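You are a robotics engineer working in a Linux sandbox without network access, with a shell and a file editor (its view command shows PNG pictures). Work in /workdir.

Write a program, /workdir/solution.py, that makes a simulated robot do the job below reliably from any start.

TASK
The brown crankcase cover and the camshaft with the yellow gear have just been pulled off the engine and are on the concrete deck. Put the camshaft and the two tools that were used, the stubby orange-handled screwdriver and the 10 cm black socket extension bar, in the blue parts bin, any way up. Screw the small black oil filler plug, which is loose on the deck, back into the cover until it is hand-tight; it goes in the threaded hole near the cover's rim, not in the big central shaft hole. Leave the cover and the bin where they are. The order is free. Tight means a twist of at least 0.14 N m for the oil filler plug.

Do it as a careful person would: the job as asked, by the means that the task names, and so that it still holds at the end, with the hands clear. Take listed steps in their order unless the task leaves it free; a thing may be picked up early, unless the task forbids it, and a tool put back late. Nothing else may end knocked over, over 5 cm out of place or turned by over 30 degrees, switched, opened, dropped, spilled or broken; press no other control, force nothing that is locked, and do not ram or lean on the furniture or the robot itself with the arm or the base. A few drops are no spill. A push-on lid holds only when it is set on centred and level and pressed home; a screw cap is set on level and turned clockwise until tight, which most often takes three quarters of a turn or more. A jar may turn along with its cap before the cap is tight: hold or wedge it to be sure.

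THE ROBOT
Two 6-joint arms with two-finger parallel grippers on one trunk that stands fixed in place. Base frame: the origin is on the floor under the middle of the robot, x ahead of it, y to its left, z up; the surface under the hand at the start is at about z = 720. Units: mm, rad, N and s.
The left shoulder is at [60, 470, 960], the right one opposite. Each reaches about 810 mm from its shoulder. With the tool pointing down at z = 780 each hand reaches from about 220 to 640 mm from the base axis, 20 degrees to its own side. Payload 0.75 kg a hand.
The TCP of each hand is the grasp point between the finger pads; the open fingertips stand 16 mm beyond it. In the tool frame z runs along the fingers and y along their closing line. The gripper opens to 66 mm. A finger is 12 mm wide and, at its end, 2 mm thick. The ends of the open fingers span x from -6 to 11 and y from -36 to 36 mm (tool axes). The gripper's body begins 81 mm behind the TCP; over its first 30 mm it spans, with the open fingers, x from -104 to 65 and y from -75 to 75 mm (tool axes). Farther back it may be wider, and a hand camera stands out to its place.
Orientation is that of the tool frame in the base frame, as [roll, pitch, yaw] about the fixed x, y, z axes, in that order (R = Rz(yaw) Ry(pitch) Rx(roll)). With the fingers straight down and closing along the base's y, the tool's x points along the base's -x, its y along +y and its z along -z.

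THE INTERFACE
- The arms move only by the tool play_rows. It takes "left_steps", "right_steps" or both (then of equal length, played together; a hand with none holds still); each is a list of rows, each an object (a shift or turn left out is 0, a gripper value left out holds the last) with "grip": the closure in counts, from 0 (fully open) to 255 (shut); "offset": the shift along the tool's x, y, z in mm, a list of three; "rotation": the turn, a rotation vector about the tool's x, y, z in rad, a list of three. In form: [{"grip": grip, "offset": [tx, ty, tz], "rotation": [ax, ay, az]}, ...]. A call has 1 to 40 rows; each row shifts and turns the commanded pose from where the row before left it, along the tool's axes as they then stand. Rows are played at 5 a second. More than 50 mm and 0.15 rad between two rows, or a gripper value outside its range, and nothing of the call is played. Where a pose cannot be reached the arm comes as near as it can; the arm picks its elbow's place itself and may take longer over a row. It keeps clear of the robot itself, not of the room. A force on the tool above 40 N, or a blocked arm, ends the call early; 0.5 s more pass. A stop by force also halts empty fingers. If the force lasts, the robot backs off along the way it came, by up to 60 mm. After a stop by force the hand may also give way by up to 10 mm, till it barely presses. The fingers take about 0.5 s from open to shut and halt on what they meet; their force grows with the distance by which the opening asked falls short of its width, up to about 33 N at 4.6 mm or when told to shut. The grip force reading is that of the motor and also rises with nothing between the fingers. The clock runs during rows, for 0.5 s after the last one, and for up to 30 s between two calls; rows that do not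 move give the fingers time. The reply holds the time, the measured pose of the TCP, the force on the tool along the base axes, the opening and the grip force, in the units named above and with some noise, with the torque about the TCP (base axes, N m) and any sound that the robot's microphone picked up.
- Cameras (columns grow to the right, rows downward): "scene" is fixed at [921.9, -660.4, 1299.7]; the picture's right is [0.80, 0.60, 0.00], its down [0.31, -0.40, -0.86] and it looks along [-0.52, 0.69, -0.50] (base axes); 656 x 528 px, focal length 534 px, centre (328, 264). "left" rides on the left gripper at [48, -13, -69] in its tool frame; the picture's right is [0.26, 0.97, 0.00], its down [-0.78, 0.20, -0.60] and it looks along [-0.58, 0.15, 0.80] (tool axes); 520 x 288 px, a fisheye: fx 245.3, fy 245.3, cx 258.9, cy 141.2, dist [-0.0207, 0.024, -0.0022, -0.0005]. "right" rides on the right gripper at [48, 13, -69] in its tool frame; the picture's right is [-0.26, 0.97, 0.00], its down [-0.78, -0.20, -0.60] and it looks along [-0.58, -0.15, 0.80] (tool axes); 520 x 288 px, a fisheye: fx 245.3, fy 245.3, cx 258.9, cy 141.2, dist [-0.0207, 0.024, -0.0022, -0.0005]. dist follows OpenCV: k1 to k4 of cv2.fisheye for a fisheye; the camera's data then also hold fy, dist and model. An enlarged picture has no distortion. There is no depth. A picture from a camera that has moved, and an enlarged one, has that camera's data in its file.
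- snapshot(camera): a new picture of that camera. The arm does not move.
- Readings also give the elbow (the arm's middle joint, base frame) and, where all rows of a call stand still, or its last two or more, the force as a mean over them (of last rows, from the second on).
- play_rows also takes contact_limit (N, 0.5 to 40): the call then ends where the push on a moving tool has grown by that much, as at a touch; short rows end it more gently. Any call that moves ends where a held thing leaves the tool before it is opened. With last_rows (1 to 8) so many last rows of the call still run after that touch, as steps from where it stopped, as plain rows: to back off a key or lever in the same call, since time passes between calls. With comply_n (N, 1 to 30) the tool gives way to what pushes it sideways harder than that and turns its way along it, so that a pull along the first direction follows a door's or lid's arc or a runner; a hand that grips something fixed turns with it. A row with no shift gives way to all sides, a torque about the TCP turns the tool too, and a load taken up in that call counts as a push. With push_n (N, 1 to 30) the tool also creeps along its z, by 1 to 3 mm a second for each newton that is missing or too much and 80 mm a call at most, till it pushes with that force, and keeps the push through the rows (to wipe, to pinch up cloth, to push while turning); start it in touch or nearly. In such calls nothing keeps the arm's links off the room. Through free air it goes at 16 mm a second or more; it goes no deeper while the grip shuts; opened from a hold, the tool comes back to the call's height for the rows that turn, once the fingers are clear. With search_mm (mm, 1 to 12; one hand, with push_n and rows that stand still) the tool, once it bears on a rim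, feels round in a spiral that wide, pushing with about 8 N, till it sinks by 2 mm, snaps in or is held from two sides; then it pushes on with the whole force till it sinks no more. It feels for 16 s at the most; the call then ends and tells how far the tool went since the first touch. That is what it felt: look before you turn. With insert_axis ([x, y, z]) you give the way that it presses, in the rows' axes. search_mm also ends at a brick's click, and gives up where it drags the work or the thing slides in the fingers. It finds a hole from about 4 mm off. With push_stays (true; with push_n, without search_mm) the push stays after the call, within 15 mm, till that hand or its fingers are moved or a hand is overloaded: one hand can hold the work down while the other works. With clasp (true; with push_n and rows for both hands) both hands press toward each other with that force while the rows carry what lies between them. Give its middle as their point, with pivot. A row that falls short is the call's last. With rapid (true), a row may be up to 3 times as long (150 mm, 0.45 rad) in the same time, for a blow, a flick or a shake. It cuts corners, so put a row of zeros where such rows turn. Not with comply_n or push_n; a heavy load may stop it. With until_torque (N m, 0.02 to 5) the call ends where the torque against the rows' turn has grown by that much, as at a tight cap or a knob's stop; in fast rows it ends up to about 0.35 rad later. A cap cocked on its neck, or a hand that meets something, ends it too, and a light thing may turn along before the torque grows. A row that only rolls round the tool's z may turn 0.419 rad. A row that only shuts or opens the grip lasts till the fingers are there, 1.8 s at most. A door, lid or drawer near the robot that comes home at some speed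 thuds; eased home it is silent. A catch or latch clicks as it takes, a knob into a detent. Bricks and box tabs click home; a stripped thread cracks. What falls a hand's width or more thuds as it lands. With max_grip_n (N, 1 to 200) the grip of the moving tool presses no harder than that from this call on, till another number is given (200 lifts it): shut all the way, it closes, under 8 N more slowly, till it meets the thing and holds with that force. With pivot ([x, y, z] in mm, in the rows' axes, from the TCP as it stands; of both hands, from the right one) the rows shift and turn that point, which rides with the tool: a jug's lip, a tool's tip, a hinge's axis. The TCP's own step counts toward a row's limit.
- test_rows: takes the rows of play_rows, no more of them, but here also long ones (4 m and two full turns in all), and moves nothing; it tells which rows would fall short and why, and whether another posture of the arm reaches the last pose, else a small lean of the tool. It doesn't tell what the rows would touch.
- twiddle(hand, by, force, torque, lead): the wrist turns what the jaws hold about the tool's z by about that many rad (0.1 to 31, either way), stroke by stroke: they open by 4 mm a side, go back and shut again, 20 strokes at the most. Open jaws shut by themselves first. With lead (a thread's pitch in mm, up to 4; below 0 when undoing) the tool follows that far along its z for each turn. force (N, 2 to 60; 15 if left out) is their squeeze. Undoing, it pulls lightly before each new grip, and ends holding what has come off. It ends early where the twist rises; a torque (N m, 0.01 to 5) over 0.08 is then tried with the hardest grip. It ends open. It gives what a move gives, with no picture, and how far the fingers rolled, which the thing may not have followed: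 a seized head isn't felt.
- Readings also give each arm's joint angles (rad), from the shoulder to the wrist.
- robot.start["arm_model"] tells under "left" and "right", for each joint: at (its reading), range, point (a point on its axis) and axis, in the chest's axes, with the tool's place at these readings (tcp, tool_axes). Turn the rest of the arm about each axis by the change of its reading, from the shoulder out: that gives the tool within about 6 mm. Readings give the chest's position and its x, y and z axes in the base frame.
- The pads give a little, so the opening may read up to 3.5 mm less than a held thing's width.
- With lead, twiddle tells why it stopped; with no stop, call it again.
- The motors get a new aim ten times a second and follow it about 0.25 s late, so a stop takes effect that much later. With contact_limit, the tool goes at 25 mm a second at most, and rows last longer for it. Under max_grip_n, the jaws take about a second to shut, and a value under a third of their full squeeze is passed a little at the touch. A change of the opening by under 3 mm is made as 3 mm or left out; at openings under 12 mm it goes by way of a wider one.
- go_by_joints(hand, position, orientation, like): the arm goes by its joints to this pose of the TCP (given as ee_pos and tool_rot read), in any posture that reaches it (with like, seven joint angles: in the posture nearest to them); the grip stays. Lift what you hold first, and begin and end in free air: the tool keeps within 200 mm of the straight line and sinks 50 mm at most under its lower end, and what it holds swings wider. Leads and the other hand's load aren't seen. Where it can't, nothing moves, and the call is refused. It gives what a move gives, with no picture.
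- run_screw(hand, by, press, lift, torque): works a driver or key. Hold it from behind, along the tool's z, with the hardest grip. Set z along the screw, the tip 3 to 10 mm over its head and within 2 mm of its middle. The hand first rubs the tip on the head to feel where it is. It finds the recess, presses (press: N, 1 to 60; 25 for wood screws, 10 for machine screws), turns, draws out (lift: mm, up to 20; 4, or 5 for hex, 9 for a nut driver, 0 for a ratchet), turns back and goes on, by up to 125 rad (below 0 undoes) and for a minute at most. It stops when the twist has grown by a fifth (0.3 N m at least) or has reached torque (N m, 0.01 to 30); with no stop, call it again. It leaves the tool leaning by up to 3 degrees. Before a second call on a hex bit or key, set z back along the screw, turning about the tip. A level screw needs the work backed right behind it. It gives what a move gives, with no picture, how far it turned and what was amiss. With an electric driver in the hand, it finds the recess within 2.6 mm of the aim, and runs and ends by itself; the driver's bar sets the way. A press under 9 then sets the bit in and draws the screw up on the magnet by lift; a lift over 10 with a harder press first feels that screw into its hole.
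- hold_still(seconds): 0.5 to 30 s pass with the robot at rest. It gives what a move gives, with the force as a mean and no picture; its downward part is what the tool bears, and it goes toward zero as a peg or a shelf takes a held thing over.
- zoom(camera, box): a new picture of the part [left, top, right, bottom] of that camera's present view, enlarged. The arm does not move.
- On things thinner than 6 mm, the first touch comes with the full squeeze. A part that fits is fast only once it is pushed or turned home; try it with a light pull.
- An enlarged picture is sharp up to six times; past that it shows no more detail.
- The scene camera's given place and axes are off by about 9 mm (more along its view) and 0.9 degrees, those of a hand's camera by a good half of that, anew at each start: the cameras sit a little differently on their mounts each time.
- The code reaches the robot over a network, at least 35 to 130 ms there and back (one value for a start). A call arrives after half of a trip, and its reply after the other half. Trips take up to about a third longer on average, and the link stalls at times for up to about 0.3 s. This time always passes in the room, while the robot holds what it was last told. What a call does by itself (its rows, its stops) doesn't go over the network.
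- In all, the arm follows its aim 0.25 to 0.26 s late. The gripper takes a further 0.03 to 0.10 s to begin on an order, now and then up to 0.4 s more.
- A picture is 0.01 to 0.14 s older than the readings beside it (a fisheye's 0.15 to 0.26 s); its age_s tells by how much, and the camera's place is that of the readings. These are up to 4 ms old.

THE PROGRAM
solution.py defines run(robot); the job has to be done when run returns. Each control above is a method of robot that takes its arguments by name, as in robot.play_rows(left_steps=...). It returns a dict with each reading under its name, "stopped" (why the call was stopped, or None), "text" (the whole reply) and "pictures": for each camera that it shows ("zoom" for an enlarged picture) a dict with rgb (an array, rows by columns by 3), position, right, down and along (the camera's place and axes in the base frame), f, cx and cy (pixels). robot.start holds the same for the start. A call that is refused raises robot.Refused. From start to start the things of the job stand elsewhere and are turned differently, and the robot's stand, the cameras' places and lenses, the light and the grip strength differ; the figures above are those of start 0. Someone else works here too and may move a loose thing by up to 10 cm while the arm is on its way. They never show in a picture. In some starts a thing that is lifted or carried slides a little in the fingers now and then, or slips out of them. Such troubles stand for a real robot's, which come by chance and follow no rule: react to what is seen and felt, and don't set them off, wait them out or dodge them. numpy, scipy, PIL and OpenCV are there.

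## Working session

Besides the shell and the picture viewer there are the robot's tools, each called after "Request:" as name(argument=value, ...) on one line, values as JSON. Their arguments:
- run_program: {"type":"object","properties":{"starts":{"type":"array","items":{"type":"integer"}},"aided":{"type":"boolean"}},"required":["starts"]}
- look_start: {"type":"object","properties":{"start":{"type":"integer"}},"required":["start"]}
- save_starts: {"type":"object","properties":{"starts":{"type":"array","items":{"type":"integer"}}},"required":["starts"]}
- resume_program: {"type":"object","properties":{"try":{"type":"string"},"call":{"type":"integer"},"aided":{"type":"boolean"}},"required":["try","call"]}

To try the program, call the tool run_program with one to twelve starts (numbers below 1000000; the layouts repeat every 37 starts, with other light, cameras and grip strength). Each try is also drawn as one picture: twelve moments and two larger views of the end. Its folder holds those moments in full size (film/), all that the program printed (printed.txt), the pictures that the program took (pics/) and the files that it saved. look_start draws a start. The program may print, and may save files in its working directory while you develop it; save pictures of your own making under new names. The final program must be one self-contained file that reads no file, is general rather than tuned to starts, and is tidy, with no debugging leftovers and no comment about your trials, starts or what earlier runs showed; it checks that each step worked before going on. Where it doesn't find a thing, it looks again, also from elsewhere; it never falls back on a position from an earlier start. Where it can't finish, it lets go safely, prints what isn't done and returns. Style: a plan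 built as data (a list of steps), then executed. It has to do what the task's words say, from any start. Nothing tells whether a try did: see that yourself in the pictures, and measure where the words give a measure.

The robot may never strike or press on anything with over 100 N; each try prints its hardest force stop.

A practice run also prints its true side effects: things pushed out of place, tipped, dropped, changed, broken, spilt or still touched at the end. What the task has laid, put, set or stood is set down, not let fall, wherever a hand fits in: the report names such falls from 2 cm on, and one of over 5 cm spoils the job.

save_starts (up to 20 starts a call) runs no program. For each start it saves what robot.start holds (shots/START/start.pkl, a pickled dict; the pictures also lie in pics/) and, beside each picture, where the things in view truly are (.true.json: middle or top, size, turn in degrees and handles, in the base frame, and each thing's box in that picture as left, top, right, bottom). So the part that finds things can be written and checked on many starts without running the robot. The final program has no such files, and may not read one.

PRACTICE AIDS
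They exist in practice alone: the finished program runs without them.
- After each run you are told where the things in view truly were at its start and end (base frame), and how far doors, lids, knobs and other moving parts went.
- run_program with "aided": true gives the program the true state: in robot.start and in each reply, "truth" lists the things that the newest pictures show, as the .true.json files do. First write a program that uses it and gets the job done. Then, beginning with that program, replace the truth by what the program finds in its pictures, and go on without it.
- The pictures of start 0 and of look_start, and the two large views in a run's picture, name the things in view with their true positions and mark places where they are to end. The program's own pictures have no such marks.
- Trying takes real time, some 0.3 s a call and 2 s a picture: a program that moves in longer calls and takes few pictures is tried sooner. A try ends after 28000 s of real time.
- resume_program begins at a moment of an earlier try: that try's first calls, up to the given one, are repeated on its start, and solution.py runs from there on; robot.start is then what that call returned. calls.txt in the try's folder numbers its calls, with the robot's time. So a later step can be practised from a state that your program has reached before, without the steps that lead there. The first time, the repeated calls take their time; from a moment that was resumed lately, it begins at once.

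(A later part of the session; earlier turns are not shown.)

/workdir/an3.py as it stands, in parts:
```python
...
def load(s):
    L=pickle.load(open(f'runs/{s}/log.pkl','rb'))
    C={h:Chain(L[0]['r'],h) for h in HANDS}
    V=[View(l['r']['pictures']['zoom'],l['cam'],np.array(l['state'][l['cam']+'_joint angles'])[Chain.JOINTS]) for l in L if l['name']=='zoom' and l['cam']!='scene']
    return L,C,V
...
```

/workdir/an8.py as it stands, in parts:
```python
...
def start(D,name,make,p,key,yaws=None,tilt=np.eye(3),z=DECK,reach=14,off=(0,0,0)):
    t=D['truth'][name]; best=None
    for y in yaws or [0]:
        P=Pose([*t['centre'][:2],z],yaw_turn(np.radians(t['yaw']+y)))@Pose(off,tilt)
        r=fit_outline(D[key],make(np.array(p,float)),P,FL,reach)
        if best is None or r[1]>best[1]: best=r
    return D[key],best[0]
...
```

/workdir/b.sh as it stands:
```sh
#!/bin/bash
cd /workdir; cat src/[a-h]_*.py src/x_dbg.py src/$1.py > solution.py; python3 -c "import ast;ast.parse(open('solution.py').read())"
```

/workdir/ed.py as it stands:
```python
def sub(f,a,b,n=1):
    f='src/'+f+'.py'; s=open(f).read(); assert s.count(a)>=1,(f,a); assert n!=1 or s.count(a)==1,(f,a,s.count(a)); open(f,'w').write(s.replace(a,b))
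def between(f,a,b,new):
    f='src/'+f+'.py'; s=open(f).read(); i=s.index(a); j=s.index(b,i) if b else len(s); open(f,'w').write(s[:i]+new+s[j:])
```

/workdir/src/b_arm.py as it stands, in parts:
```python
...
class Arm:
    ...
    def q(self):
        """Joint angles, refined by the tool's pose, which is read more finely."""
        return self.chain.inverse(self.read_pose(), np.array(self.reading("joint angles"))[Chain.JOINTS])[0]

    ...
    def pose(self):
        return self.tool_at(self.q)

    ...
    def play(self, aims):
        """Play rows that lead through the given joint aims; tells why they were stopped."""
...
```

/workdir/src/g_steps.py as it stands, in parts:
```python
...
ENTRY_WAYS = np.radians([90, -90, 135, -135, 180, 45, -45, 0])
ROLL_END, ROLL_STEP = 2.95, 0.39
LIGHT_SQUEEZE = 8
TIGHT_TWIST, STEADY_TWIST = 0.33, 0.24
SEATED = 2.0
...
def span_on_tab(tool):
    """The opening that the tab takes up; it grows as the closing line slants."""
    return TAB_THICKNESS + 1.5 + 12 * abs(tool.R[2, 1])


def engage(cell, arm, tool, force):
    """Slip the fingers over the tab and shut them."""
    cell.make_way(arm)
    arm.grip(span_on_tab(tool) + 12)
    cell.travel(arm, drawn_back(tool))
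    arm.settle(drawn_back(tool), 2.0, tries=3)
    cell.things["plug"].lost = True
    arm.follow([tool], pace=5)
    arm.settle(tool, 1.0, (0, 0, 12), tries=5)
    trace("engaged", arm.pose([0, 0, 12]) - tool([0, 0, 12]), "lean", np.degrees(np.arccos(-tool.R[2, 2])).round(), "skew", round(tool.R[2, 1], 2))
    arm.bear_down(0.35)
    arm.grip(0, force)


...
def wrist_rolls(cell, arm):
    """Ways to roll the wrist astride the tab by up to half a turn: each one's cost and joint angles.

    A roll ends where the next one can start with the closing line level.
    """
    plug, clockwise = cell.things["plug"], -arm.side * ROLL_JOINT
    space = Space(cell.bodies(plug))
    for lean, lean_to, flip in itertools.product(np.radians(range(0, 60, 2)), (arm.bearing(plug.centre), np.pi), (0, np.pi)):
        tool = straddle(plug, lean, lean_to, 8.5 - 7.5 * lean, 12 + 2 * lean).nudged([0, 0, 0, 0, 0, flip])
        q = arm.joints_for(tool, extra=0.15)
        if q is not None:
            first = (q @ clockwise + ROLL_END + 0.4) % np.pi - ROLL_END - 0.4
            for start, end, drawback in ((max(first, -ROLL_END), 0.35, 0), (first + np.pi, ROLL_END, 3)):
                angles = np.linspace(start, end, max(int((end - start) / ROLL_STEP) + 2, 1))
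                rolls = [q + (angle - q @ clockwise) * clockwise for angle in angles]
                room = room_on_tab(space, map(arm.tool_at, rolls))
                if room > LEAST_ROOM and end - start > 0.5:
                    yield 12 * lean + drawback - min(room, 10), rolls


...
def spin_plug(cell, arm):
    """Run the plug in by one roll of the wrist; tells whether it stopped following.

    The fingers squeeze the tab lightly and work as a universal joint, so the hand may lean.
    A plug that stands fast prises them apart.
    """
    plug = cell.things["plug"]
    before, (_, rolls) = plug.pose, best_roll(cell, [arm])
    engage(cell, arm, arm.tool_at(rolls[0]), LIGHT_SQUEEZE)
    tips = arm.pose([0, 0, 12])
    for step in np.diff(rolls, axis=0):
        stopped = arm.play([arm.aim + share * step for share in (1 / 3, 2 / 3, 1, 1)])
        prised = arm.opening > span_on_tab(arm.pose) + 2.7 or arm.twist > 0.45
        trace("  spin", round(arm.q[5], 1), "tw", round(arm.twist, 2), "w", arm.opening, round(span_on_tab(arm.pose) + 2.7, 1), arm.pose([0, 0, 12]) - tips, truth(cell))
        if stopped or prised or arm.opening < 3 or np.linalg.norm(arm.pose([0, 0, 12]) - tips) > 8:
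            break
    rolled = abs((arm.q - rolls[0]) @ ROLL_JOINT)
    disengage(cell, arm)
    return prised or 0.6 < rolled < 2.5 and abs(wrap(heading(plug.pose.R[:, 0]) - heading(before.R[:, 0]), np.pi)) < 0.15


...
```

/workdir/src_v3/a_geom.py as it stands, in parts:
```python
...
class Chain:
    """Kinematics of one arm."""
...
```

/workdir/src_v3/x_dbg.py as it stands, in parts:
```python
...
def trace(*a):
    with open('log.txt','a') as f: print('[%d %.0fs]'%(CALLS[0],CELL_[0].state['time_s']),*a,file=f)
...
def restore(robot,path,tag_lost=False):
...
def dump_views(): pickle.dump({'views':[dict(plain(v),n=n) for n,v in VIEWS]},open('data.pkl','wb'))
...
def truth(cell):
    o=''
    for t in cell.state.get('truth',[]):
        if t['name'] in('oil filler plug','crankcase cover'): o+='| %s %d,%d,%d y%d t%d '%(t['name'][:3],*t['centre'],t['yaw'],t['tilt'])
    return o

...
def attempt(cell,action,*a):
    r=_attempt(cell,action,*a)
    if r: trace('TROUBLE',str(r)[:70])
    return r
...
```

```bash
cd /workdir && python3 - <<'E'
from ed import *
sub('g_steps','ROLL_END, ROLL_STEP = 2.95, 0.39\nLIGHT_SQUEEZE = 8\n','ROLL_END, ROLL_STEP = 2.95, 0.22\nLIGHT_SQUEEZE, STALL_TWIST = 6, 0.31\n')
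sub('g_steps','first = (q @ clockwise + ROLL_END + 0.4) % np.pi - ROLL_END - 0.4','first = (q @ clockwise + ROLL_END + 0.25) % np.pi - ROLL_END - 0.25')
sub('g_steps','end - start > 0.5:','end - start > 0.3:')
between('g_steps','    tips = arm.pose([0, 0, 12])','    rolled =','''    tips, twists = arm.pose([0, 0, 12]), [0.0]
    for step in np.diff(rolls, axis=0):
        stopped = arm.play([arm.aim + step / 2, arm.aim + step, arm.aim + step])
        twists.append(arm.twist)
        stalled = arm.opening > span_on_tab(arm.pose) + 2.7 or min(twists[-2:]) > STALL_TWIST
        trace("  spin", round(arm.q[5], 1), "tw", round(arm.twist, 2), "w", round(arm.opening - span_on_tab(arm.pose), 1), arm.pose([0, 0, 12]) - tips, truth(cell))
        if stopped or stalled or arm.opening < 3 or np.linalg.norm(arm.pose([0, 0, 12]) - tips) > 8:
            break
''')
sub('g_steps','return prised or 0.6','return stalled or 0.6')
sub('g_steps','np.degrees(np.arccos(-tool.R[2, 2])).round(), "skew"','np.degrees(np.arccos(min(1, -tool.R[2, 2]))).round(), "skew"')
E
cat > src/x_exp12.py <<'E'
def run(robot):
    s=[s for s in (14,29,20) if np.allclose(pickle.load(open(f'/workdir/runs/026_start{s}/cp_4.pkl','rb'))['arms'][1 if s!=29 else 0]['aim'],np.array(robot.start[('right' if s!=29 else 'left')+'_joint angles'])[Chain.JOINTS],atol=0.07)][0]
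    cell=restore(robot,f'/workdir/runs/026_start{s}/cp_4.pkl')
    for k in range(3):
        t=attempt(cell,screw_plug); print(s,t)
        if not t: break
        for a in cell.arms: attempt(cell,back_off,a)
    dump_views()
E
./b.sh x_exp12; cat > sp.sh <<'E'
#!/bin/bash
# condensed screwing log
sed -n '/engaged/,$p' runs/$1/log.txt | grep -v FORCE | awk '/  spin/{n++; tw=tw" "$6"/"$8; a=$0;next}{if(a){print "   tw/w:" tw; print a;a="";tw=""};print}' | cut -c1-${2:-200} | head -${3:-50}
E
chmod +x sp.sh
```

```text
(no output)
```

Request:
resume_program(try="026_start14", call=171, aided=true)

```text
start 14: the program ran to its end; ended at 617 s after 197 calls; force stops 0; side effects: none; picture: runs/029_start14/film.png
truly, at the start (base frame, mm): camshaft middle [351.0, 253.0, 793.0], turned -14.0 degrees; parts bin top [646.0, 289.0, 724.0], turned 159.0 degrees; stubby screwdriver middle [370.0, 441.0, 734.0], turned 55.0 degrees; parts bin middle [646.0, 289.0, 782.0], turned 159.0 degrees; extension bar middle [340.0, 40.0, 729.0], turned -109.0 degrees; crankcase cover middle [567.0, -49.0, 748.0], turned 161.0 degrees; oil filler plug middle [650.0, -240.0, 738.0], turned 0.0 degrees
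truly, at the end (base frame, mm): camshaft middle [629.0, 258.0, 797.0], turned 28.0 degrees; parts bin top [646.0, 289.0, 724.0], turned 159.0 degrees; stubby screwdriver middle [670.0, 335.0, 737.0], turned 155.0 degrees; parts bin middle [646.0, 289.0, 782.0], turned 159.0 degrees; extension bar middle [653.0, 311.0, 733.0], turned 103.0 degrees; crankcase cover middle [571.0, -45.0, 748.0], turned 162.0 degrees; oil filler plug middle [658.0, -30.0, 782.0], turned 33.0 degrees; plaster flake middle [454.0, 659.0, 721.0], turned -40.0 degrees
The plug stands fast against 0.60 N m.
14 None
```

Request:
resume_program(try="026_start29", call=200, aided=true)

```text
start 29: the program ran to its end; ended at 822 s after 238 calls; force stops 0; side effects: none; picture: runs/030_start29/film.png
truly, at the start (base frame, mm): camshaft middle [383.0, 387.0, 793.0], turned -120.0 degrees; parts bin top [609.0, 348.0, 724.0], turned -69.0 degrees; stubby screwdriver middle [279.0, 522.0, 734.0], turned 129.0 degrees; parts bin middle [609.0, 348.0, 782.0], turned -69.0 degrees; extension bar middle [267.0, 118.0, 729.0], turned 168.0 degrees; crankcase cover middle [548.0, 29.0, 748.0], turned 153.0 degrees; cover bolt middle [760.0, -456.0, 916.0], turned 73.0 degrees; cover bolt middle [762.0, -500.0, 916.0], turned -69.0 degrees; cover bolt middle [761.0, -410.0, 916.0], turned 85.0 degrees; cover bolt middle [758.0, -477.0, 916.0], turned 100.0 degrees; cover bolt middle [759.0, -433.0, 916.0], turned 93.0 degrees; cover bolt middle [762.0, -519.0, 916.0], turned 103.0 degrees; oil filler plug middle [550.0, -190.0, 738.0], turned 0.0 degrees
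truly, at the end (base frame, mm): camshaft middle [648.0, 371.0, 797.0], turned 150.0 degrees; parts bin top [609.0, 348.0, 724.0], turned -69.0 degrees; stubby screwdriver middle [612.0, 345.0, 737.0], turned 109.0 degrees; parts bin middle [609.0, 348.0, 782.0], turned -69.0 degrees; extension bar middle [572.0, 330.0, 733.0], turned 67.0 degrees; crankcase cover middle [561.0, 31.0, 748.0], turned 150.0 degrees; oil filler plug middle [649.0, 28.0, 782.0], turned 140.0 degrees; parts bag middle [876.0, 361.0, 813.0], turned -98.0 degrees; parts bag middle [949.0, 382.0, 949.0], turned -93.0 degrees
The plug stands fast against 0.74 N m.
29 None
```

```bash
cd /workdir && ls runs | tail -2; ./sp.sh 029_start14; ./sp.sh 030_start29
```

```text
029_start14
030_start29
[174 320s] engaged [-0.6 -0.2 -0.2] lean 46.0 skew -0.1
   tw/w: 0.2/-1.8 0.25/-2.2 0.16/-2.0 0.05/-2.1 0.06/-2.8 0.03/-2.9 0.16/-3.3 0.24/-2.8 0.17/-2.2 0.22/-1.3 0.2/-0.6 0.01/0.1 0.05/-0.1 0.09/-0.8 0.03/-1.0 0.16/-1.4
[192 344s]   spin 0.4 tw 0.16 w -1.4 [ 1.1 -0.2  3.1] | cra 567,-49,748 y161 t0 | oil 654,-36,785 y-155 t0 
[203 362s] plug 0.95 yaw 24.0 [0.6 0.4 1.2] | cra 567,-49,748 y161 t0 | oil 654,-36,785 y-156 t0 
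[206 368s] engaged [-0.1 -0.1 -0.2] lean 46.0 skew -0.22
   tw/w: 0.15/-1.0 0.03/-1.1 0.24/-1.2 0.17/-1.3 0.22/-1.8 0.02/-2.2 0.08/-2.0 0.2/-1.4 0.2/-0.6 0.19/-0.0 0.04/0.6 -0.05/-0.1 0.06/-0.8 0.03/-0.9 0.12/-1.3
[223 392s]   spin 0.3 tw 0.12 w -1.3 [2.2 0.1 4.7] | cra 568,-49,748 y161 t0 | oil 655,-35,784 y26 t0 
[234 410s] plug 0.94 yaw 25.0 [0.5 0.7 0.7] | cra 568,-49,748 y161 t0 | oil 655,-35,784 y25 t0 
[237 416s] engaged [-0.1  0.5  0.3] lean 46.0 skew -0.19
   tw/w: 0.21/-1.8 0.22/-2.1 0.13/-2.6 0.23/-2.8 0.1/-3.9 0.01/-4.2
[245 426s]   spin -1.5 tw 0.01 w -4.2 [ 2.  -0.7  2.1] | cra 569,-47,748 y162 t0 | oil 655,-33,784 y-48 t0 
[246 427s] MOVED oil filler plug [653. -36. 786.] [656. -32. 783.] t 0 screw_plug>spin_plug
   tw/w: 0.03/-4.0 0.08/-3.1 0.21/-2.2 0.05/-1.3 0.0/-0.4 0.09/-0.1 0.08/-0.5 -0.0/-0.9 0.2/-1.3
[254 439s]   spin 0.3 tw 0.2 w -1.3 [0.8 1.1 2.2] | cra 570,-47,748 y162 t0 | oil 656,-31,783 y-155 t0 
[265 457s] plug 0.94 yaw 26.0 [ 2.   3.2 -0.3] | cra 570,-47,748 y162 t0 | oil 656,-31,783 y-155 t0 
[270 465s] engaged [0.6 0.2 0.8] lean 46.0 skew -0.19
   tw/w: 0.24/-2.4 0.19/-2.1 0.07/-2.6
[275 472s]   spin -2.2 tw 0.07 w -2.6 [ 1.  -0.5  1.1] | cra 570,-47,748 y162 t0 | oil 656,-31,783 y176 t0 
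[276 473s] MOVED crankcase cover [566. -50. 748.] [570. -46. 748.] t 0 screw_plug>spin_plug
   tw/w: 0.06/-2.8 0.03/-3.1 0.25/-3.6 0.26/-3.1 0.15/-2.2 0.05/-1.3 0.21/-0.5 0.08/0.4 -0.02/0.1 0.01/1.7 0.27/3.0
[286 486s]   spin 0.1 tw 0.27 w 3.0 [-0.1 -1.   2. ] | cra 571,-45,748 y163 t0 | oil 658,-30,782 y55 t0 
[297 505s] plug 0.92 yaw 54.0 [ 1.3  2.  -1.4] | cra 571,-45,748 y163 t0 | oil 658,-30,782 y55 t0 
[303 518s] engaged [ 0.  -0.4 -0.6] lean 54.0 skew -0.0
[307 522s]   tighten 3.0 [-0.  -0.4 -3.3] T -0.05 M [-0.01, 0.33, 0.3] w 5.8 | cra 571,-45,748 y162 t0 | oil 658,-30,782 y51 t0 
[309 525s]   tighten 6.0 [-0.3 -0.2 -6.2] T -0.03 M [0.14, 0.27, 0.37] w 5.8 | cra 571,-45,748 y162 t0 | oil 658,-30,782 y49 t0 
[311 527s]   tighten 9.0 [-0.1 -0.3 -8.9] T 0.05 M [-0.23, 0.55, 0.36] w 5.8 | cra 571,-45,748 y162 t0 | oil 658,-30,782 y46 t0 
[313 529s]   tighten 12.0 [ -0.3  -0.2 -12.3] T 0.09 M [0.15, -0.07, 0.18] w 5.8 | cra 571,-45,748 y162 t0 | oil 658,-30,782 y43 t0 
[315 532s]   tighten 15.0 [ -0.2  -0.4 -14.9] T 0.07 M [-0.16, 0.39, 0.24] w 5.8 | cra 571,-45,748 y162 t0 | oil 658,-30,782 y41 t0 
[317 534s]   tighten 18.0 [ -0.2  -0.4 -17.7] T 0.1 M [-0.24, 0.42, 0.17] w 5.8 | cra 571,-45,748 y162 t0 | oil 658,-30,782 y38 t0 
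[328 553s] plug 0.92 yaw 38.0 [ 0.5 -0.1 -1.6] | cra 571,-45,748 y162 t0 | oil 658,-30,782 y38 t0 
[332 559s] engaged [-0.4  0.9  0.1] lean 48.0 skew -0.1
   tw/w: 0.22/-0.2 0.21/1.9 0.11/3.8
[337 566s]   spin -2.3 tw 0.11 w 3.8 [0.7 0.5 2.3] | cra 571,-45,748 y162 t0 | oil 658,-30,782 y33 t0 
[348 584s] plug 0.91 yaw 34.0 [-0.4 -1.  -1.3] | cra 571,-45,748 y162 t0 | oil 658,-30,782 y33 t0 
[353 594s] engaged [0.  0.5 0.2] lean 51.0 skew 0.21
[357 598s]   tighten 3.0 [-1.1 -1.  -2. ] T 0.6 M [-0.55, 0.04, 0.1] w 7.9 | cra 571,-45,748 y162 t0 | oil 658,-30,782 y33 t0 
[368 617s] plug 0.91 yaw 35.0 [ 0.3  0.4 -1. ] | cra 571,-45,748 y162 t0 | oil 658,-30,782 y33 t0 
[208 394s] engaged [-0.2 -0.7 -0.4] lean 44.0 skew -0.12
   tw/w: 0.42/-1.9 0.24/-1.4 0.03/-1.7 0.21/-2.2 0.17/-2.6 0.08/-3.0 0.05/-3.4 -0.0/-2.8 0.07/-2.2 0.21/-1.5 0.08/-0.7 0.14/-0.1 0.01/-0.4 -0.09/-0.7 0.06/-1.1 0.23/-1.6
[226 419s]   spin -0.3 tw 0.23 w -1.6 [ 1.4 -1.6  5.2] | cra 552,31,748 y153 t0 | oil 640,32,785 y-49 t0 
[237 444s] plug 0.95 yaw 130.0 [ 2.8 -1.5  0.8] | cra 552,31,748 y153 t0 | oil 640,32,785 y-49 t0 
[243 463s] engaged [-0.2  0.4  0.5] lean 46.0 skew -0.23
   tw/w: 0.3/-2.8 0.29/-3.4 0.25/-4.1 0.17/-4.3 0.03/-4.6
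[250 472s]   spin 1.8 tw 0.03 w -4.6 [-1.1 -2.   1. ] | cra 553,31,748 y153 t0 | oil 641,32,785 y-107 t0 
[251 474s] MOVED oil filler plug [637.  33. 786.] [642.  32. 785.] t 0 screw_plug>spin_plug
   tw/w: 0.19/-5.0 0.02/-4.5 0.11/-3.9
[253 476s]   spin 1.1 tw 0.11 w -3.9 [-1.2 -2.3  2.6] | cra 554,31,748 y152 t0 | oil 642,31,784 y-142 t0 
[254 477s] MOVED crankcase cover [549.  31. 748.] [555.  31. 748.] t 0 screw_plug>spin_plug
   tw/w: 0.04/-3.0 0.13/-2.2 -0.04/-1.1 0.08/-0.6 0.12/-0.8 0.18/-1.0 0.22/-1.7
[260 485s]   spin -0.3 tw 0.22 w -1.7 [ 0.5 -0.5  1.9] | cra 555,31,748 y152 t0 | oil 643,30,784 y132 t0 
[271 510s] plug 0.94 yaw -48.0 [ 3.3 -1.4 -0.1] | cra 555,31,748 y152 t0 | oil 643,30,784 y132 t0 
[283 533s] engaged [ 2.  -0.6  3.9] lean 46.0 skew -0.2
   tw/w: -0.06/-11.4
[286 537s]   spin 2.6 tw -0.06 w -11.4 [ 0.5 -0.2  0.5] | cra 555,31,748 y152 t0 | oil 643,30,784 y132 t0 
[297 556s] plug 0.94 yaw -48.0 [-0.  -0.1 -0.3] | cra 555,31,748 y152 t0 | oil 643,30,784 y132 t0 
[306 577s] engaged [0.5 0.5 0.2] lean 46.0 skew -0.19
   tw/w: 0.22/-1.7 0.17/-1.4 0.13/-1.6 0.19/-1.8 0.13/-2.3 0.07/-2.8 0.05/-2.5 0.03/-2.1 0.09/-1.1 0.18/-0.4 0.0/0.3 -0.05/0.2 0.1/-0.5 0.02/-1.2 0.05/-1.7
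[323 599s]   spin -0.3 tw 0.05 w -1.7 [ 0.9 -2.2  5.5] | cra 557,31,748 y152 t0 | oil 645,30,783 y-49 t0 
[334 625s] plug 0.96 yaw 129.0 [ 1.3 -0.4 -1.3] | cra 557,31,748 y152 t0 | oil 645,30,783 y-49 t0 
[341 644s] engaged [ 0.1 -0.8  0.1] lean 46.0 skew -0.24
   tw/w: 0.41/-2.7 0.21/-2.7 0.22/-3.1 0.01/-3.6
[347 653s]   spin 2.0 tw 0.01 w -3.6 [-1.  -1.9  1. ] | cra 557,31,748 y152 t0 | oil 645,30,783 y-93 t0 
[348 654s] MOVED oil filler plug [642.  32. 785.] [646.  29. 783.] t 0 screw_plug>spin_plug
   tw/w: 0.09/-3.9 0.16/-4.9 0.22/-4.2 0.23/-3.3
[351 658s]   spin 1.1 tw 0.23 w -3.3 [-1.1 -2.9  2.5] | cra 559,30,748 y151 t0 | oil 647,28,782 y-142 t0 
[352 659s] MOVED crankcase cover [555.  31. 748.] [560.  30. 748.] t 0 screw_plug>spin_plug
   tw/w: 0.03/-2.3 0.03/-1.6 0.12/-0.6 0.1/-0.2 0.01/1.7 0.26/2.4 0.27/2.5
[358 667s]   spin -0.3 tw 0.27 w 2.5 [-0.9 -0.8  0.3] | cra 560,31,748 y151 t0 | oil 648,28,782 y154 t0 
[369 693s] plug 0.94 yaw 152.0 [ 3.5 -2.  -2.1] | cra 560,31,748 y151 t0 | oil 648,28,782 y154 t0 
[378 708s] engaged [ 1.9 -1.1  3.7] lean 48.0 skew -0.18
   tw/w: -0.01/0.5 0.3/-1.1 0.07/-0.3
[383 716s]   spin -0.3 tw 0.07 w -0.3 [-0.5 -2.   0.6] | cra 560,31,748 y151 t0 | oil 648,28,782 y140 t0 
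[394 741s] plug 0.93 yaw -41.0 [ 0.3 -0.  -2.1] | cra 560,31,748 y151 t0 | oil 648,28,782 y140 t0 
[400 758s] engaged [-0.4 -0.3 -0.7] lean 48.0 skew -0.12
   tw/w: 0.34/-1.4 0.14/-1.7 0.19/-1.8 -0.03/-3.8 0.01/-6.0
[407 768s]   spin 1.9 tw 0.01 w -6.0 [-2.2 -6.7  4.3] | cra 560,31,748 y151 t0 | oil 648,28,782 y140 t0 
[418 786s] plug 0.92 yaw 138.0 [-0.2  0.1 -2. ] | cra 560,31,748 y151 t0 | oil 648,28,782 y140 t0 
[423 798s] engaged [-0.2 -0.1  0.8] lean 54.0 skew 0.23
[427 803s]   tighten 3.0 [-1.4  0.9 -1.7] T 0.74 M [-0.11, 0.66, 0.09] w 8.3 | cra 561,31,748 y150 t0 | oil 649,28,782 y140 t0 
[438 822s] plug 0.91 yaw 138.0 [ 0.6 -0.4 -2.3] | cra 561,31,748 y150 t0 | oil 649,28,782 y140 t0 
```

```bash
cd /workdir && sed -n '/^\[271 /,/^\[287 /p;/^\[369 /,/^\[384 /p' runs/030_start29/log.txt | cut -c1-170; sed -n '470,488p' runs/030_start29/calls.txt; for s in 8 16 17; do grep -h "entry\|tighten" runs/026_start$s/log.txt | cut -c1-170; done; grep -h "spin" runs/026_start8/log.txt | tail -22 | cut -c1-140
```

```text
[271 510s] plug 0.94 yaw -48.0 [ 3.3 -1.4 -0.1] | cra 555,31,748 y152 t0 | oil 643,30,784 y132 t0 
[278 528s] FORCE left 34 [-27.7, 19.0, 5.3] q2 0.74 screw_plug>spin_plug>engage>follow
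[279 529s] FORCE left 35 [27.1, -20.5, -7.9] q2 0.75 screw_plug>spin_plug>engage>settle
[280 530s] FORCE left 38 [29.5, -22.3, -8.5] q2 0.76 screw_plug>spin_plug>engage>settle
[283 533s] FORCE left 33 [25.7, -19.4, -8.7] q2 0.75 screw_plug>spin_plug>engage>settle
[283 533s] engaged [ 2.  -0.6  3.9] lean 46.0 skew -0.2
[284 534s] FORCE left 30 [-24.2, 18.4, 2.2] q2 0.73 screw_plug>spin_plug>engage>bear_down
[286 537s]   spin 2.6 tw -0.06 w -11.4 [ 0.5 -0.2  0.5] | cra 555,31,748 y152 t0 | oil 643,30,784 y132 t0 
[288 541s] FORCE left 35 [27.3, -20.4, -7.0] q2 0.90 screw_plug>spin_plug>disengage>follow
[292 552s] FORCE left 30 [23.8, -17.2, -4.0] q2 0.98 pin_plug>disengage>sight_plug>views_of>travel
[293 553s] FORCE left 28 [22.7, -15.9, -4.4] q2 0.98 >spin_plug>disengage>sight_plug>views_of>rest
[297 556s] plug 0.94 yaw -48.0 [-0.  -0.1 -0.3] | cra 555,31,748 y152 t0 | oil 643,30,784 y132 t0 
[301 571s] FORCE left 29 [-23.6, 17.0, 3.5] q2 0.94 screw_plug>spin_plug>engage>settle
[303 573s] FORCE left 34 [26.1, -20.2, -6.9] q2 0.94 screw_plug>spin_plug>engage>settle
[304 575s] FORCE left 34 [-27.4, 20.0, 4.5] q2 0.76 screw_plug>spin_plug>engage>follow
[306 577s] FORCE left 31 [23.9, -17.1, -9.4] q2 0.77 screw_plug>spin_plug>engage>settle
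[306 577s] engaged [0.5 0.5 0.2] lean 46.0 skew -0.19
[309 581s]   spin 2.7 tw 0.22 w -1.7 [ 0.4 -0.   0.2] | cra 556,31,748 y152 t0 | oil 644,31,784 y124 t0 
[310 582s]   spin 2.4 tw 0.17 w -1.4 [ 0.6 -0.2  1.1] | cra 556,31,748 y152 t0 | oil 644,31,784 y114 t0 
[311 584s]   spin 2.2 tw 0.13 w -1.6 [ 0.8 -0.6  1.8] | cra 556,31,748 y152 t0 | oil 644,31,784 y102 t0 
[312 585s]   spin 2.0 tw 0.19 w -1.8 [ 0.7 -1.   2. ] | cra 556,31,748 y152 t0 | oil 644,31,784 y89 t0 
[313 586s]   spin 1.8 tw 0.13 w -2.3 [ 0.3 -1.5  2.2] | cra 556,31,748 y152 t0 | oil 644,31,784 y74 t0 
[314 588s]   spin 1.6 tw 0.07 w -2.8 [ 0.3 -1.6  2.4] | cra 556,31,748 y152 t0 | oil 644,31,784 y57 t0 
[315 589s]   spin 1.4 tw 0.05 w -2.5 [ 0.3 -1.8  2.9] | cra 556,31,748 y152 t0 | oil 644,30,783 y46 t0 
[316 590s]   spin 1.1 tw 0.03 w -2.1 [ 1.  -1.8  4.1] | cra 556,31,748 y152 t0 | oil 644,30,783 y37 t0 
[317 591s]   spin 0.9 tw 0.09 w -1.1 [ 1.2 -2.3  4.6] | cra 556,31,748 y152 t0 | oil 645,30,783 y27 t0 
[318 592s]   spin 0.7 tw 0.18 w -0.4 [ 0.8 -2.6  4.9] | cra 557,31,748 y152 t0 | oil 645,30,783 y15 t0 
[319 594s]   spin 0.5 tw 0.0 w 0.3 [ 0.7 -2.8  5.1] | cra 557,31,748 y152 t0 | oil 645,30,783 y3 t0 
[320 595s]   spin 0.3 tw -0.05 w 0.2 [ 0.7 -2.4  5.1] | cra 557,31,748 y152 t0 | oil 645,30,783 y-12 t0 
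[321 596s]   spin 0.1 tw 0.1 w -0.5 [ 1.2 -1.8  5.2] | cra 557,31,748 y152 t0 | oil 645,30,783 y-28 t0 
[322 598s] FORCE left 31 [-25.6, 17.3, 2.5] q2 0.76 screw_plug>spin_plug
[322 598s]   spin -0.1 tw 0.02 w -1.2 [ 1.1 -1.7  5.3] | cra 557,31,748 y152 t0 | oil 645,30,783 y-40 t0 
[323 599s]   spin -0.3 tw 0.05 w -1.7 [ 0.9 -2.2  5.5] | cra 557,31,748 y152 t0 | oil 645,30,783 y-49 t0 
[325 602s] FORCE left 33 [26.3, -19.2, -6.2] q2 0.94 screw_plug>spin_plug>disengage>follow
[326 606s] FORCE left 31 [24.6, -18.0, -5.7] q2 0.99 pin_plug>disengage>sight_plug>views_of>travel
[327 608s] FORCE left 30 [24.0, -17.1, -5.9] q2 1.00 >spin_plug>disengage>sight_plug>views_of>rest
[334 625s] plug 0.96 yaw 129.0 [ 1.3 -0.4 -1.3] | cra 557,31,748 y152 t0 | oil 645,30,783 y-49 t0 
[340 643s] FORCE left 32 [-26.0, 18.8, 4.0] q2 0.77 screw_plug>spin_plug>engage>follow
[341 644s] engaged [ 0.1 -0.8  0.1] lean 46.0 skew -0.24
[344 648s]   spin 2.6 tw 0.41 w -2.7 [ 0.  -0.2  0.2] | cra 557,31,748 y152 t0 | oil 645,30,783 y-58 t0 
[345 650s]   spin 2.4 tw 0.21 w -2.7 [-0.  -0.7  0.8] | cra 557,31,748 y152 t0 | oil 645,30,783 y-69 t0 
[346 651s]   spin 2.2 tw 0.22 w -3.1 [-0.5 -1.4  0.8] | cra 557,31,748 y152 t0 | oil 645,30,783 y-80 t0 
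[347 653s]   spin 2.0 tw 0.01 w -3.6 [-1.  -1.9  1. ] | cra 557,31,748 y152 t0 | oil 645,30,783 y-93 t0 
[348 654s] MOVED oil filler plug [642.  32. 785.] [646.  29. 783.] t 0 screw_plug>spin_plug
[348 654s]   spin 1.7 tw 0.09 w -3.9 [-1.3 -2.2  1.5] | cra 558,31,748 y151 t0 | oil 646,29,783 y-108 t0 
[349 655s]   spin 1.5 tw 0.16 w -4.9 [-0.9 -2.5  2.1] | cra 559,31,748 y151 t0 | oil 647,29,783 y-123 t0 
[350 657s]   spin 1.3 tw 0.22 w -4.2 [-1.1 -2.8  2.2] | cra 559,31,748 y151 t0 | oil 647,29,782 y-133 t0 
[351 658s]   spin 1.1 tw 0.23 w -3.3 [-1.1 -2.9  2.5] | cra 559,30,748 y151 t0 | oil 647,28,782 y-142 t0 
[352 659s] MOVED crankcase cover [555.  31. 748.] [560.  30. 748.] t 0 screw_plug>spin_plug
[352 659s]   spin 0.9 tw 0.03 w -2.3 [-1.1 -3.1  2.8] | cra 560,30,748 y151 t0 | oil 648,28,782 y-152 t0 
[353 660s]   spin 0.7 tw 0.03 w -1.6 [-0.8 -3.1  2.8] | cra 560,30,748 y151 t0 | oil 648,28,782 y-163 t0 
[354 661s]   spin 0.5 tw 0.12 w -0.6 [-0.9 -2.4  2.3] | cra 560,30,748 y151 t0 | oil 648,28,782 y-176 t0 
[355 663s]   spin 0.3 tw 0.1 w -0.2 [-0.5 -1.6  2.3] | cra 560,30,748 y151 t0 | oil 648,28,782 y170 t0 
[356 664s]   spin 0.1 tw 0.01 w 1.7 [-0.2 -1.4  2.2] | cra 560,30,748 y151 t0 | oil 648,28,782 y164 t0 
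[357 665s]   spin -0.1 tw 0.26 w 2.4 [-0.3 -1.2  0.9] | cra 560,30,748 y151 t0 | oil 648,28,782 y160 t0 
[358 667s]   spin -0.3 tw 0.27 w 2.5 [-0.9 -0.8  0.3] | cra 560,31,748 y151 t0 | oil 648,28,782 y154 t0 
[360 670s] FORCE left 33 [26.6, -18.5, -6.9] q2 0.91 screw_plug>spin_plug>disengage>follow
[369 693s] plug 0.94 yaw 152.0 [ 3.5 -2.  -2.1] | cra 560,31,748 y151 t0 | oil 648,28,782 y154 t0 
[369 693s] plug 0.94 yaw 152.0 [ 3.5 -2.  -2.1] | cra 560,31,748 y151 t0 | oil 648,28,782 y154 t0 
[373 704s] FORCE left 33 [-26.3, 18.6, 5.4] q2 0.77 screw_plug>spin_plug>engage>follow
[373 704s] FORCE left 33 [-26.3, 18.6, 5.4] q2 0.77 screw_plug>spin_plug>engage>follow
[374 704s] FORCE left 33 [-26.3, 19.0, 4.8] q2 0.77 screw_plug>spin_plug>engage>settle
[374 704s] FORCE left 33 [-26.3, 19.0, 4.8] q2 0.77 screw_plug>spin_plug>engage>settle
[378 708s] engaged [ 1.9 -1.1  3.7] lean 48.0 skew -0.18
[378 708s] engaged [ 1.9 -1.1  3.7] lean 48.0 skew -0.18
[381 712s]   spin 0.0 tw -0.01 w 0.5 [-0.1 -0.9  0.3] | cra 560,31,748 y151 t0 | oil 648,28,782 y154 t0 
[381 712s]   spin 0.0 tw -0.01 w 0.5 [-0.1 -0.9  0.3] | cra 560,31,748 y151 t0 | oil 648,28,782 y154 t0 
[382 714s]   spin -0.1 tw 0.3 w -1.1 [-0.2 -1.1  0.2] | cra 560,31,748 y151 t0 | oil 648,28,782 y144 t0 
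[382 714s]   spin -0.1 tw 0.3 w -1.1 [-0.2 -1.1  0.2] | cra 560,31,748 y151 t0 | oil 648,28,782 y144 t0 
[383 716s]   spin -0.3 tw 0.07 w -0.3 [-0.5 -2.   0.6] | cra 560,31,748 y151 t0 | oil 648,28,782 y140 t0 
[383 716s]   spin -0.3 tw 0.07 w -0.3 [-0.5 -2.   0.6] | cra 560,31,748 y151 t0 | oil 648,28,782 y140 t0 
[385 718s] FORCE left 34 [26.7, -19.9, -7.0] q2 0.92 screw_plug>spin_plug>disengage>follow
[385 718s] FORCE left 34 [26.7, -19.9, -7.0] q2 0.92 screw_plug>spin_plug>disengage>follow
[392 740s] FORCE left 32 [-26.8, 16.6, 1.3] q2 0.83 pin_plug>disengage>sight_plug>views_of>travel
[392 740s] FORCE left 32 [-26.8, 16.6, 1.3] q2 0.83 pin_plug>disengage>sight_plug>views_of>travel
[393 741s] FORCE left 30 [-25.7, 15.6, 1.7] q2 0.83 >spin_plug>disengage>sight_plug>views_of>rest
[393 741s] FORCE left 30 [-25.7, 15.6, 1.7] q2 0.83 >spin_plug>disengage>sight_plug>views_of>rest
[394 741s] plug 0.93 yaw -41.0 [ 0.3 -0.  -2.1] | cra 560,31,748 y151 t0 | oil 648,28,782 y140 t0 
[394 741s] plug 0.93 yaw -41.0 [ 0.3 -0.  -2.1] | cra 560,31,748 y151 t0 | oil 648,28,782 y140 t0 
[398 756s] FORCE left 33 [-26.3, 19.9, 4.8] q2 0.75 screw_plug>spin_plug>engage>follow
[398 756s] FORCE left 33 [-26.3, 19.9, 4.8] q2 0.75 screw_plug>spin_plug>engage>follow
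[400 758s] engaged [-0.4 -0.3 -0.7] lean 48.0 skew -0.12
[400 758s] engaged [-0.4 -0.3 -0.7] lean 48.0 skew -0.12
[403 762s]   spin 2.8 tw 0.34 w -1.4 [ 0.3 -0.2  0.8] | cra 560,31,748 y151 t0 | oil 648,28,782 y140 t0 
[403 762s]   spin 2.8 tw 0.34 w -1.4 [ 0.3 -0.2  0.8] | cra 560,31,748 y151 t0 | oil 648,28,782 y140 t0 
[404 764s]   spin 2.5 tw 0.14 w -1.7 [ 0.7 -1.5  3.7] | cra 560,31,748 y151 t0 | oil 648,28,782 y140 t0 
[404 764s]   spin 2.5 tw 0.14 w -1.7 [ 0.7 -1.5  3.7] | cra 560,31,748 y151 t0 | oil 648,28,782 y140 t0 
[405 765s]   spin 2.4 tw 0.19 w -1.8 [ 0.4 -3.   4.2] | cra 560,31,748 y151 t0 | oil 648,28,782 y140 t0 
[405 765s]   spin 2.4 tw 0.19 w -1.8 [ 0.4 -3.   4.2] | cra 560,31,748 y151 t0 | oil 648,28,782 y140 t0 
[406 767s]   spin 2.1 tw -0.03 w -3.8 [-0.8 -5.1  4.7] | cra 560,31,748 y151 t0 | oil 648,28,782 y140 t0 
[406 767s]   spin 2.1 tw -0.03 w -3.8 [-0.8 -5.1  4.7] | cra 560,31,748 y151 t0 | oil 648,28,782 y140 t0 
[407 768s]   spin 1.9 tw 0.01 w -6.0 [-2.2 -6.7  4.3] | cra 560,31,748 y151 t0 | oil 648,28,782 y140 t0 
[407 768s]   spin 1.9 tw 0.01 w -6.0 [-2.2 -6.7  4.3] | cra 560,31,748 y151 t0 | oil 648,28,782 y140 t0 
[409 772s] FORCE left 33 [26.9, -18.3, -6.7] q2 0.93 screw_plug>spin_plug>disengage>follow
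[409 772s] FORCE left 33 [26.9, -18.3, -6.7] q2 0.93 screw_plug>spin_plug>disengage>follow
[413 781s] FORCE left 31 [24.4, -18.6, -4.2] q2 0.94 pin_plug>disengage>sight_plug>views_of>travel
[413 781s] FORCE left 31 [24.4, -18.6, -4.2] q2 0.94 pin_plug>disengage>sight_plug>views_of>travel
[414 782s] FORCE left 30 [23.4, -17.6, -4.5] q2 0.94 >spin_plug>disengage>sight_plug>views_of>rest
[414 782s] FORCE left 30 [23.4, -17.6, -4.5] q2 0.94 >spin_plug>disengage>sight_plug>views_of>rest
[418 786s] plug 0.92 yaw 138.0 [-0.2  0.1 -2. ] | cra 560,31,748 y151 t0 | oil 648,28,782 y140 t0 
[418 786s] plug 0.92 yaw 138.0 [-0.2  0.1 -2. ] | cra 560,31,748 y151 t0 | oil 648,28,782 y140 t0 
[422 797s] FORCE left 29 [-21.4, 18.4, 7.5] q2 0.87 screw_plug>tighten_plug>engage>follow
[422 797s] FORCE left 29 [-21.4, 18.4, 7.5] q2 0.87 screw_plug>tighten_plug>engage>follow
[423 798s] engaged [-0.2 -0.1  0.8] lean 54.0 skew 0.23
[423 798s] engaged [-0.2 -0.1  0.8] lean 54.0 skew 0.23
[427 803s]   tighten 3.0 [-1.4  0.9 -1.7] T 0.74 M [-0.11, 0.66, 0.09] w 8.3 | cra 561,31,748 y150 t0 | oil 649,28,782 y140 t0 
[427 803s]   tighten 3.0 [-1.4  0.9 -1.7] T 0.74 M [-0.11, 0.66, 0.09] w 8.3 | cra 561,31,748 y150 t0 | oil 649,28,782 y140 t0 
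[429 806s] FORCE left 31 [22.5, -19.1, -8.9] q2 1.06 screw_plug>tighten_plug>disengage>follow
[429 806s] FORCE left 31 [22.5, -19.1, -8.9] q2 1.06 screw_plug>tighten_plug>disengage>follow
[438 822s] plug 0.91 yaw 138.0 [ 0.6 -0.4 -2.3] | cra 561,31,748 y150 t0 | oil 649,28,782 y140 t0 
[438 822s] plug 0.91 yaw 138.0 [ 0.6 -0.4 -2.3] | cra 561,31,748 y150 t0 | oil 649,28,782 y140 t0 
[191 402s] entry 90.0 [ 2.9  1.1 -5.9] lean 23.0 | cra 391,-130,748 y21 t0 | oil 333,-195,786 y-104 t0 
[348 659s]   tighten 3.0 [-0.2 -0.3 -1.5] T 0.29 M [-0.03, 0.18, 0.3] w 5.9 | cra 386,-133,748 y17 t0 | oil 324,-195,782 y-122 t0 
[350 662s]   tighten 6.0 [-0.3 -0.5 -3.7] T 0.53 M [-0.39, 0.4, 0.54] w 6.5 | cra 386,-133,748 y17 t0 | oil 324,-195,782 y-122 t0 
[191 368s] entry 90.0 [ 0.5 -2.5  0.1] lean 30.0 | cra 552,7,748 y-148 t0 | oil 597,80,794 y-35 t1 
[203 383s] entry -90.0 [-2.3 -1.2 -9.2] lean 30.0 | cra 550,5,748 y-148 t0 | oil 594,82,786 y-36 t0 
[335 586s] FORCE left 29 [-23.3, 16.5, 3.9] q2 1.02 screw_plug>tighten_plug>engage>follow
[340 591s] FORCE left 32 [-26.5, 17.5, 4.8] q2 1.00 screw_plug>tighten_plug>follow
[341 592s] FORCE left 28 [-23.2, 15.0, 6.5] q2 1.00 screw_plug>tighten_plug>rest
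[341 592s]   tighten 3.0 [-0.3  0.5 -2.3] T 0.19 M [-0.13, -0.29, 0.25] w 5.9 | cra 551,9,748 y-151 t0 | oil 599,83,782 y-38 t0 
[343 595s]   tighten 6.0 [-0.9  0.5 -4.6] T 0.44 M [-0.03, -0.07, 0.46] w 6.3 | cra 551,9,748 y-151 t0 | oil 599,83,782 y-38 t0 
[201 429s] entry -90.0 [ 0.7  0.1 -6.4] lean 25.0 | cra 340,-337,748 y-8 t0 | oil 257,-367,787 y-50 t1 
[383 759s]   tighten 3.0 [ 0.   0.1 -2.2] T 0.3 M [0.08, -0.38, 0.34] w 5.9 | cra 337,-340,748 y-8 t0 | oil 254,-370,782 y49 t0 
[385 761s]   tighten 6.0 [ 0.   0.2 -5. ] T 0.38 M [-0.02, -0.17, 0.4] w 5.9 | cra 337,-340,748 y-8 t0 | oil 254,-370,782 y47 t0 
[267 526s] MOVED oil filler plug [ 333. -195.  786.] [ 329. -198.  784.] t 0 screw_plug>spin_plug>engage>grip
[268 527s]   spin -0.2 tw 0.09 w 6.5 10.0 [-0.2  0.  -0.1] | cra 388,-133,748 y20 t0 | oil 329,-198,784 y-123 t0 
[269 528s]   spin 0.2 tw 0.1 w 6.8 10.0 [-0.3  0.1 -0.2] | cra 388,-133,748 y20 t0 | oil 329,-198,784 y-146 t0 
[270 530s]   spin 0.6 tw 0.03 w 6.8 10.0 [-0.4  0.2 -0.3] | cra 388,-133,748 y20 t0 | oil 329,-198,784 y-168 t0 
[271 531s]   spin 1.0 tw 0.05 w 6.8 10.0 [-0.6  0.4 -0.4] | cra 388,-133,748 y20 t0 | oil 328,-197,784 y170 t0 
[272 533s]   spin 1.4 tw 0.05 w 6.8 10.0 [-0.6  0.6 -0.4] | cra 388,-133,748 y20 t0 | oil 328,-197,783 y148 t0 
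[273 534s]   spin 1.8 tw 0.1 w 6.8 10.0 [-0.6  0.6 -0.5] | cra 388,-133,748 y20 t0 | oil 328,-198,783 y125 t0 
[274 536s]   spin 2.1 tw 0.08 w 6.8 10.0 [-0.8  0.7 -0.6] | cra 388,-133,748 y20 t0 | oil 328,-198,783 y103 t0 
[275 537s]   spin 2.5 tw 0.08 w 6.8 10.0 [-0.8  0.7 -0.6] | cra 388,-133,748 y20 t0 | oil 328,-198,783 y80 t0 
[276 539s]   spin 2.9 tw 0.1 w 6.8 10.0 [-0.9  0.6 -0.6] | cra 388,-133,748 y20 t0 | oil 328,-198,783 y58 t0 
[298 576s] MOVED crankcase cover [ 391. -129.  748.] [ 387. -133.  748.] t 0 screw_plug>spin_plug>engage>grip
[299 577s]   spin 0.1 tw 0.16 w 6.5 10.1 [-0.2  0.2  0. ] | cra 387,-133,748 y19 t0 | oil 327,-197,783 y36 t0 
[300 579s]   spin 0.5 tw 0.11 w 6.5 10.1 [-0.3  0.2 -0.1] | cra 387,-133,748 y19 t0 | oil 327,-197,783 y14 t0 
[301 580s]   spin 0.9 tw 0.16 w 6.5 10.1 [-0.3  0.3 -0.2] | cra 387,-133,748 y19 t0 | oil 327,-198,783 y-8 t0 
[302 582s]   spin 1.3 tw 0.13 w 6.5 10.0 [-0.3  0.2 -0.3] | cra 387,-134,748 y19 t0 | oil 327,-198,783 y-30 t0 
[303 583s]   spin 1.7 tw 0.12 w 6.5 10.0 [-0.4  0.2 -0.4] | cra 387,-134,748 y19 t0 | oil 327,-198,782 y-53 t0 
[304 584s]   spin 2.1 tw 0.11 w 6.5 10.0 [-0.9  0.5 -0.5] | cra 386,-134,748 y19 t0 | oil 326,-198,782 y-75 t0 
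[305 586s]   spin 2.5 tw 0.2 w 6.5 10.1 [-1.   0.8 -0.3] | cra 386,-134,748 y19 t0 | oil 326,-198,782 y-97 t0 
[306 588s]   spin 2.9 tw 0.27 w 7.8 10.1 [-1.   0.8 -0.3] | cra 386,-134,748 y19 t0 | oil 326,-198,782 y-111 t0 
[327 625s] MOVED oil filler plug [ 329. -198.  784.] [ 324. -198.  782.] t 0 screw_plug>spin_plug>engage>grip
[328 626s]   spin -0.2 tw 0.39 w 10.3 11.8 [0.1 0.  0.1] | cra 385,-134,748 y19 t0 | oil 324,-198,782 y-121 t0 
[329 628s]   spin 0.2 tw 0.39 w 15.1 10.9 [-2.3  0.5  0.6] | cra 386,-133,748 y17 t0 | oil 324,-195,782 y-122 t0 
```

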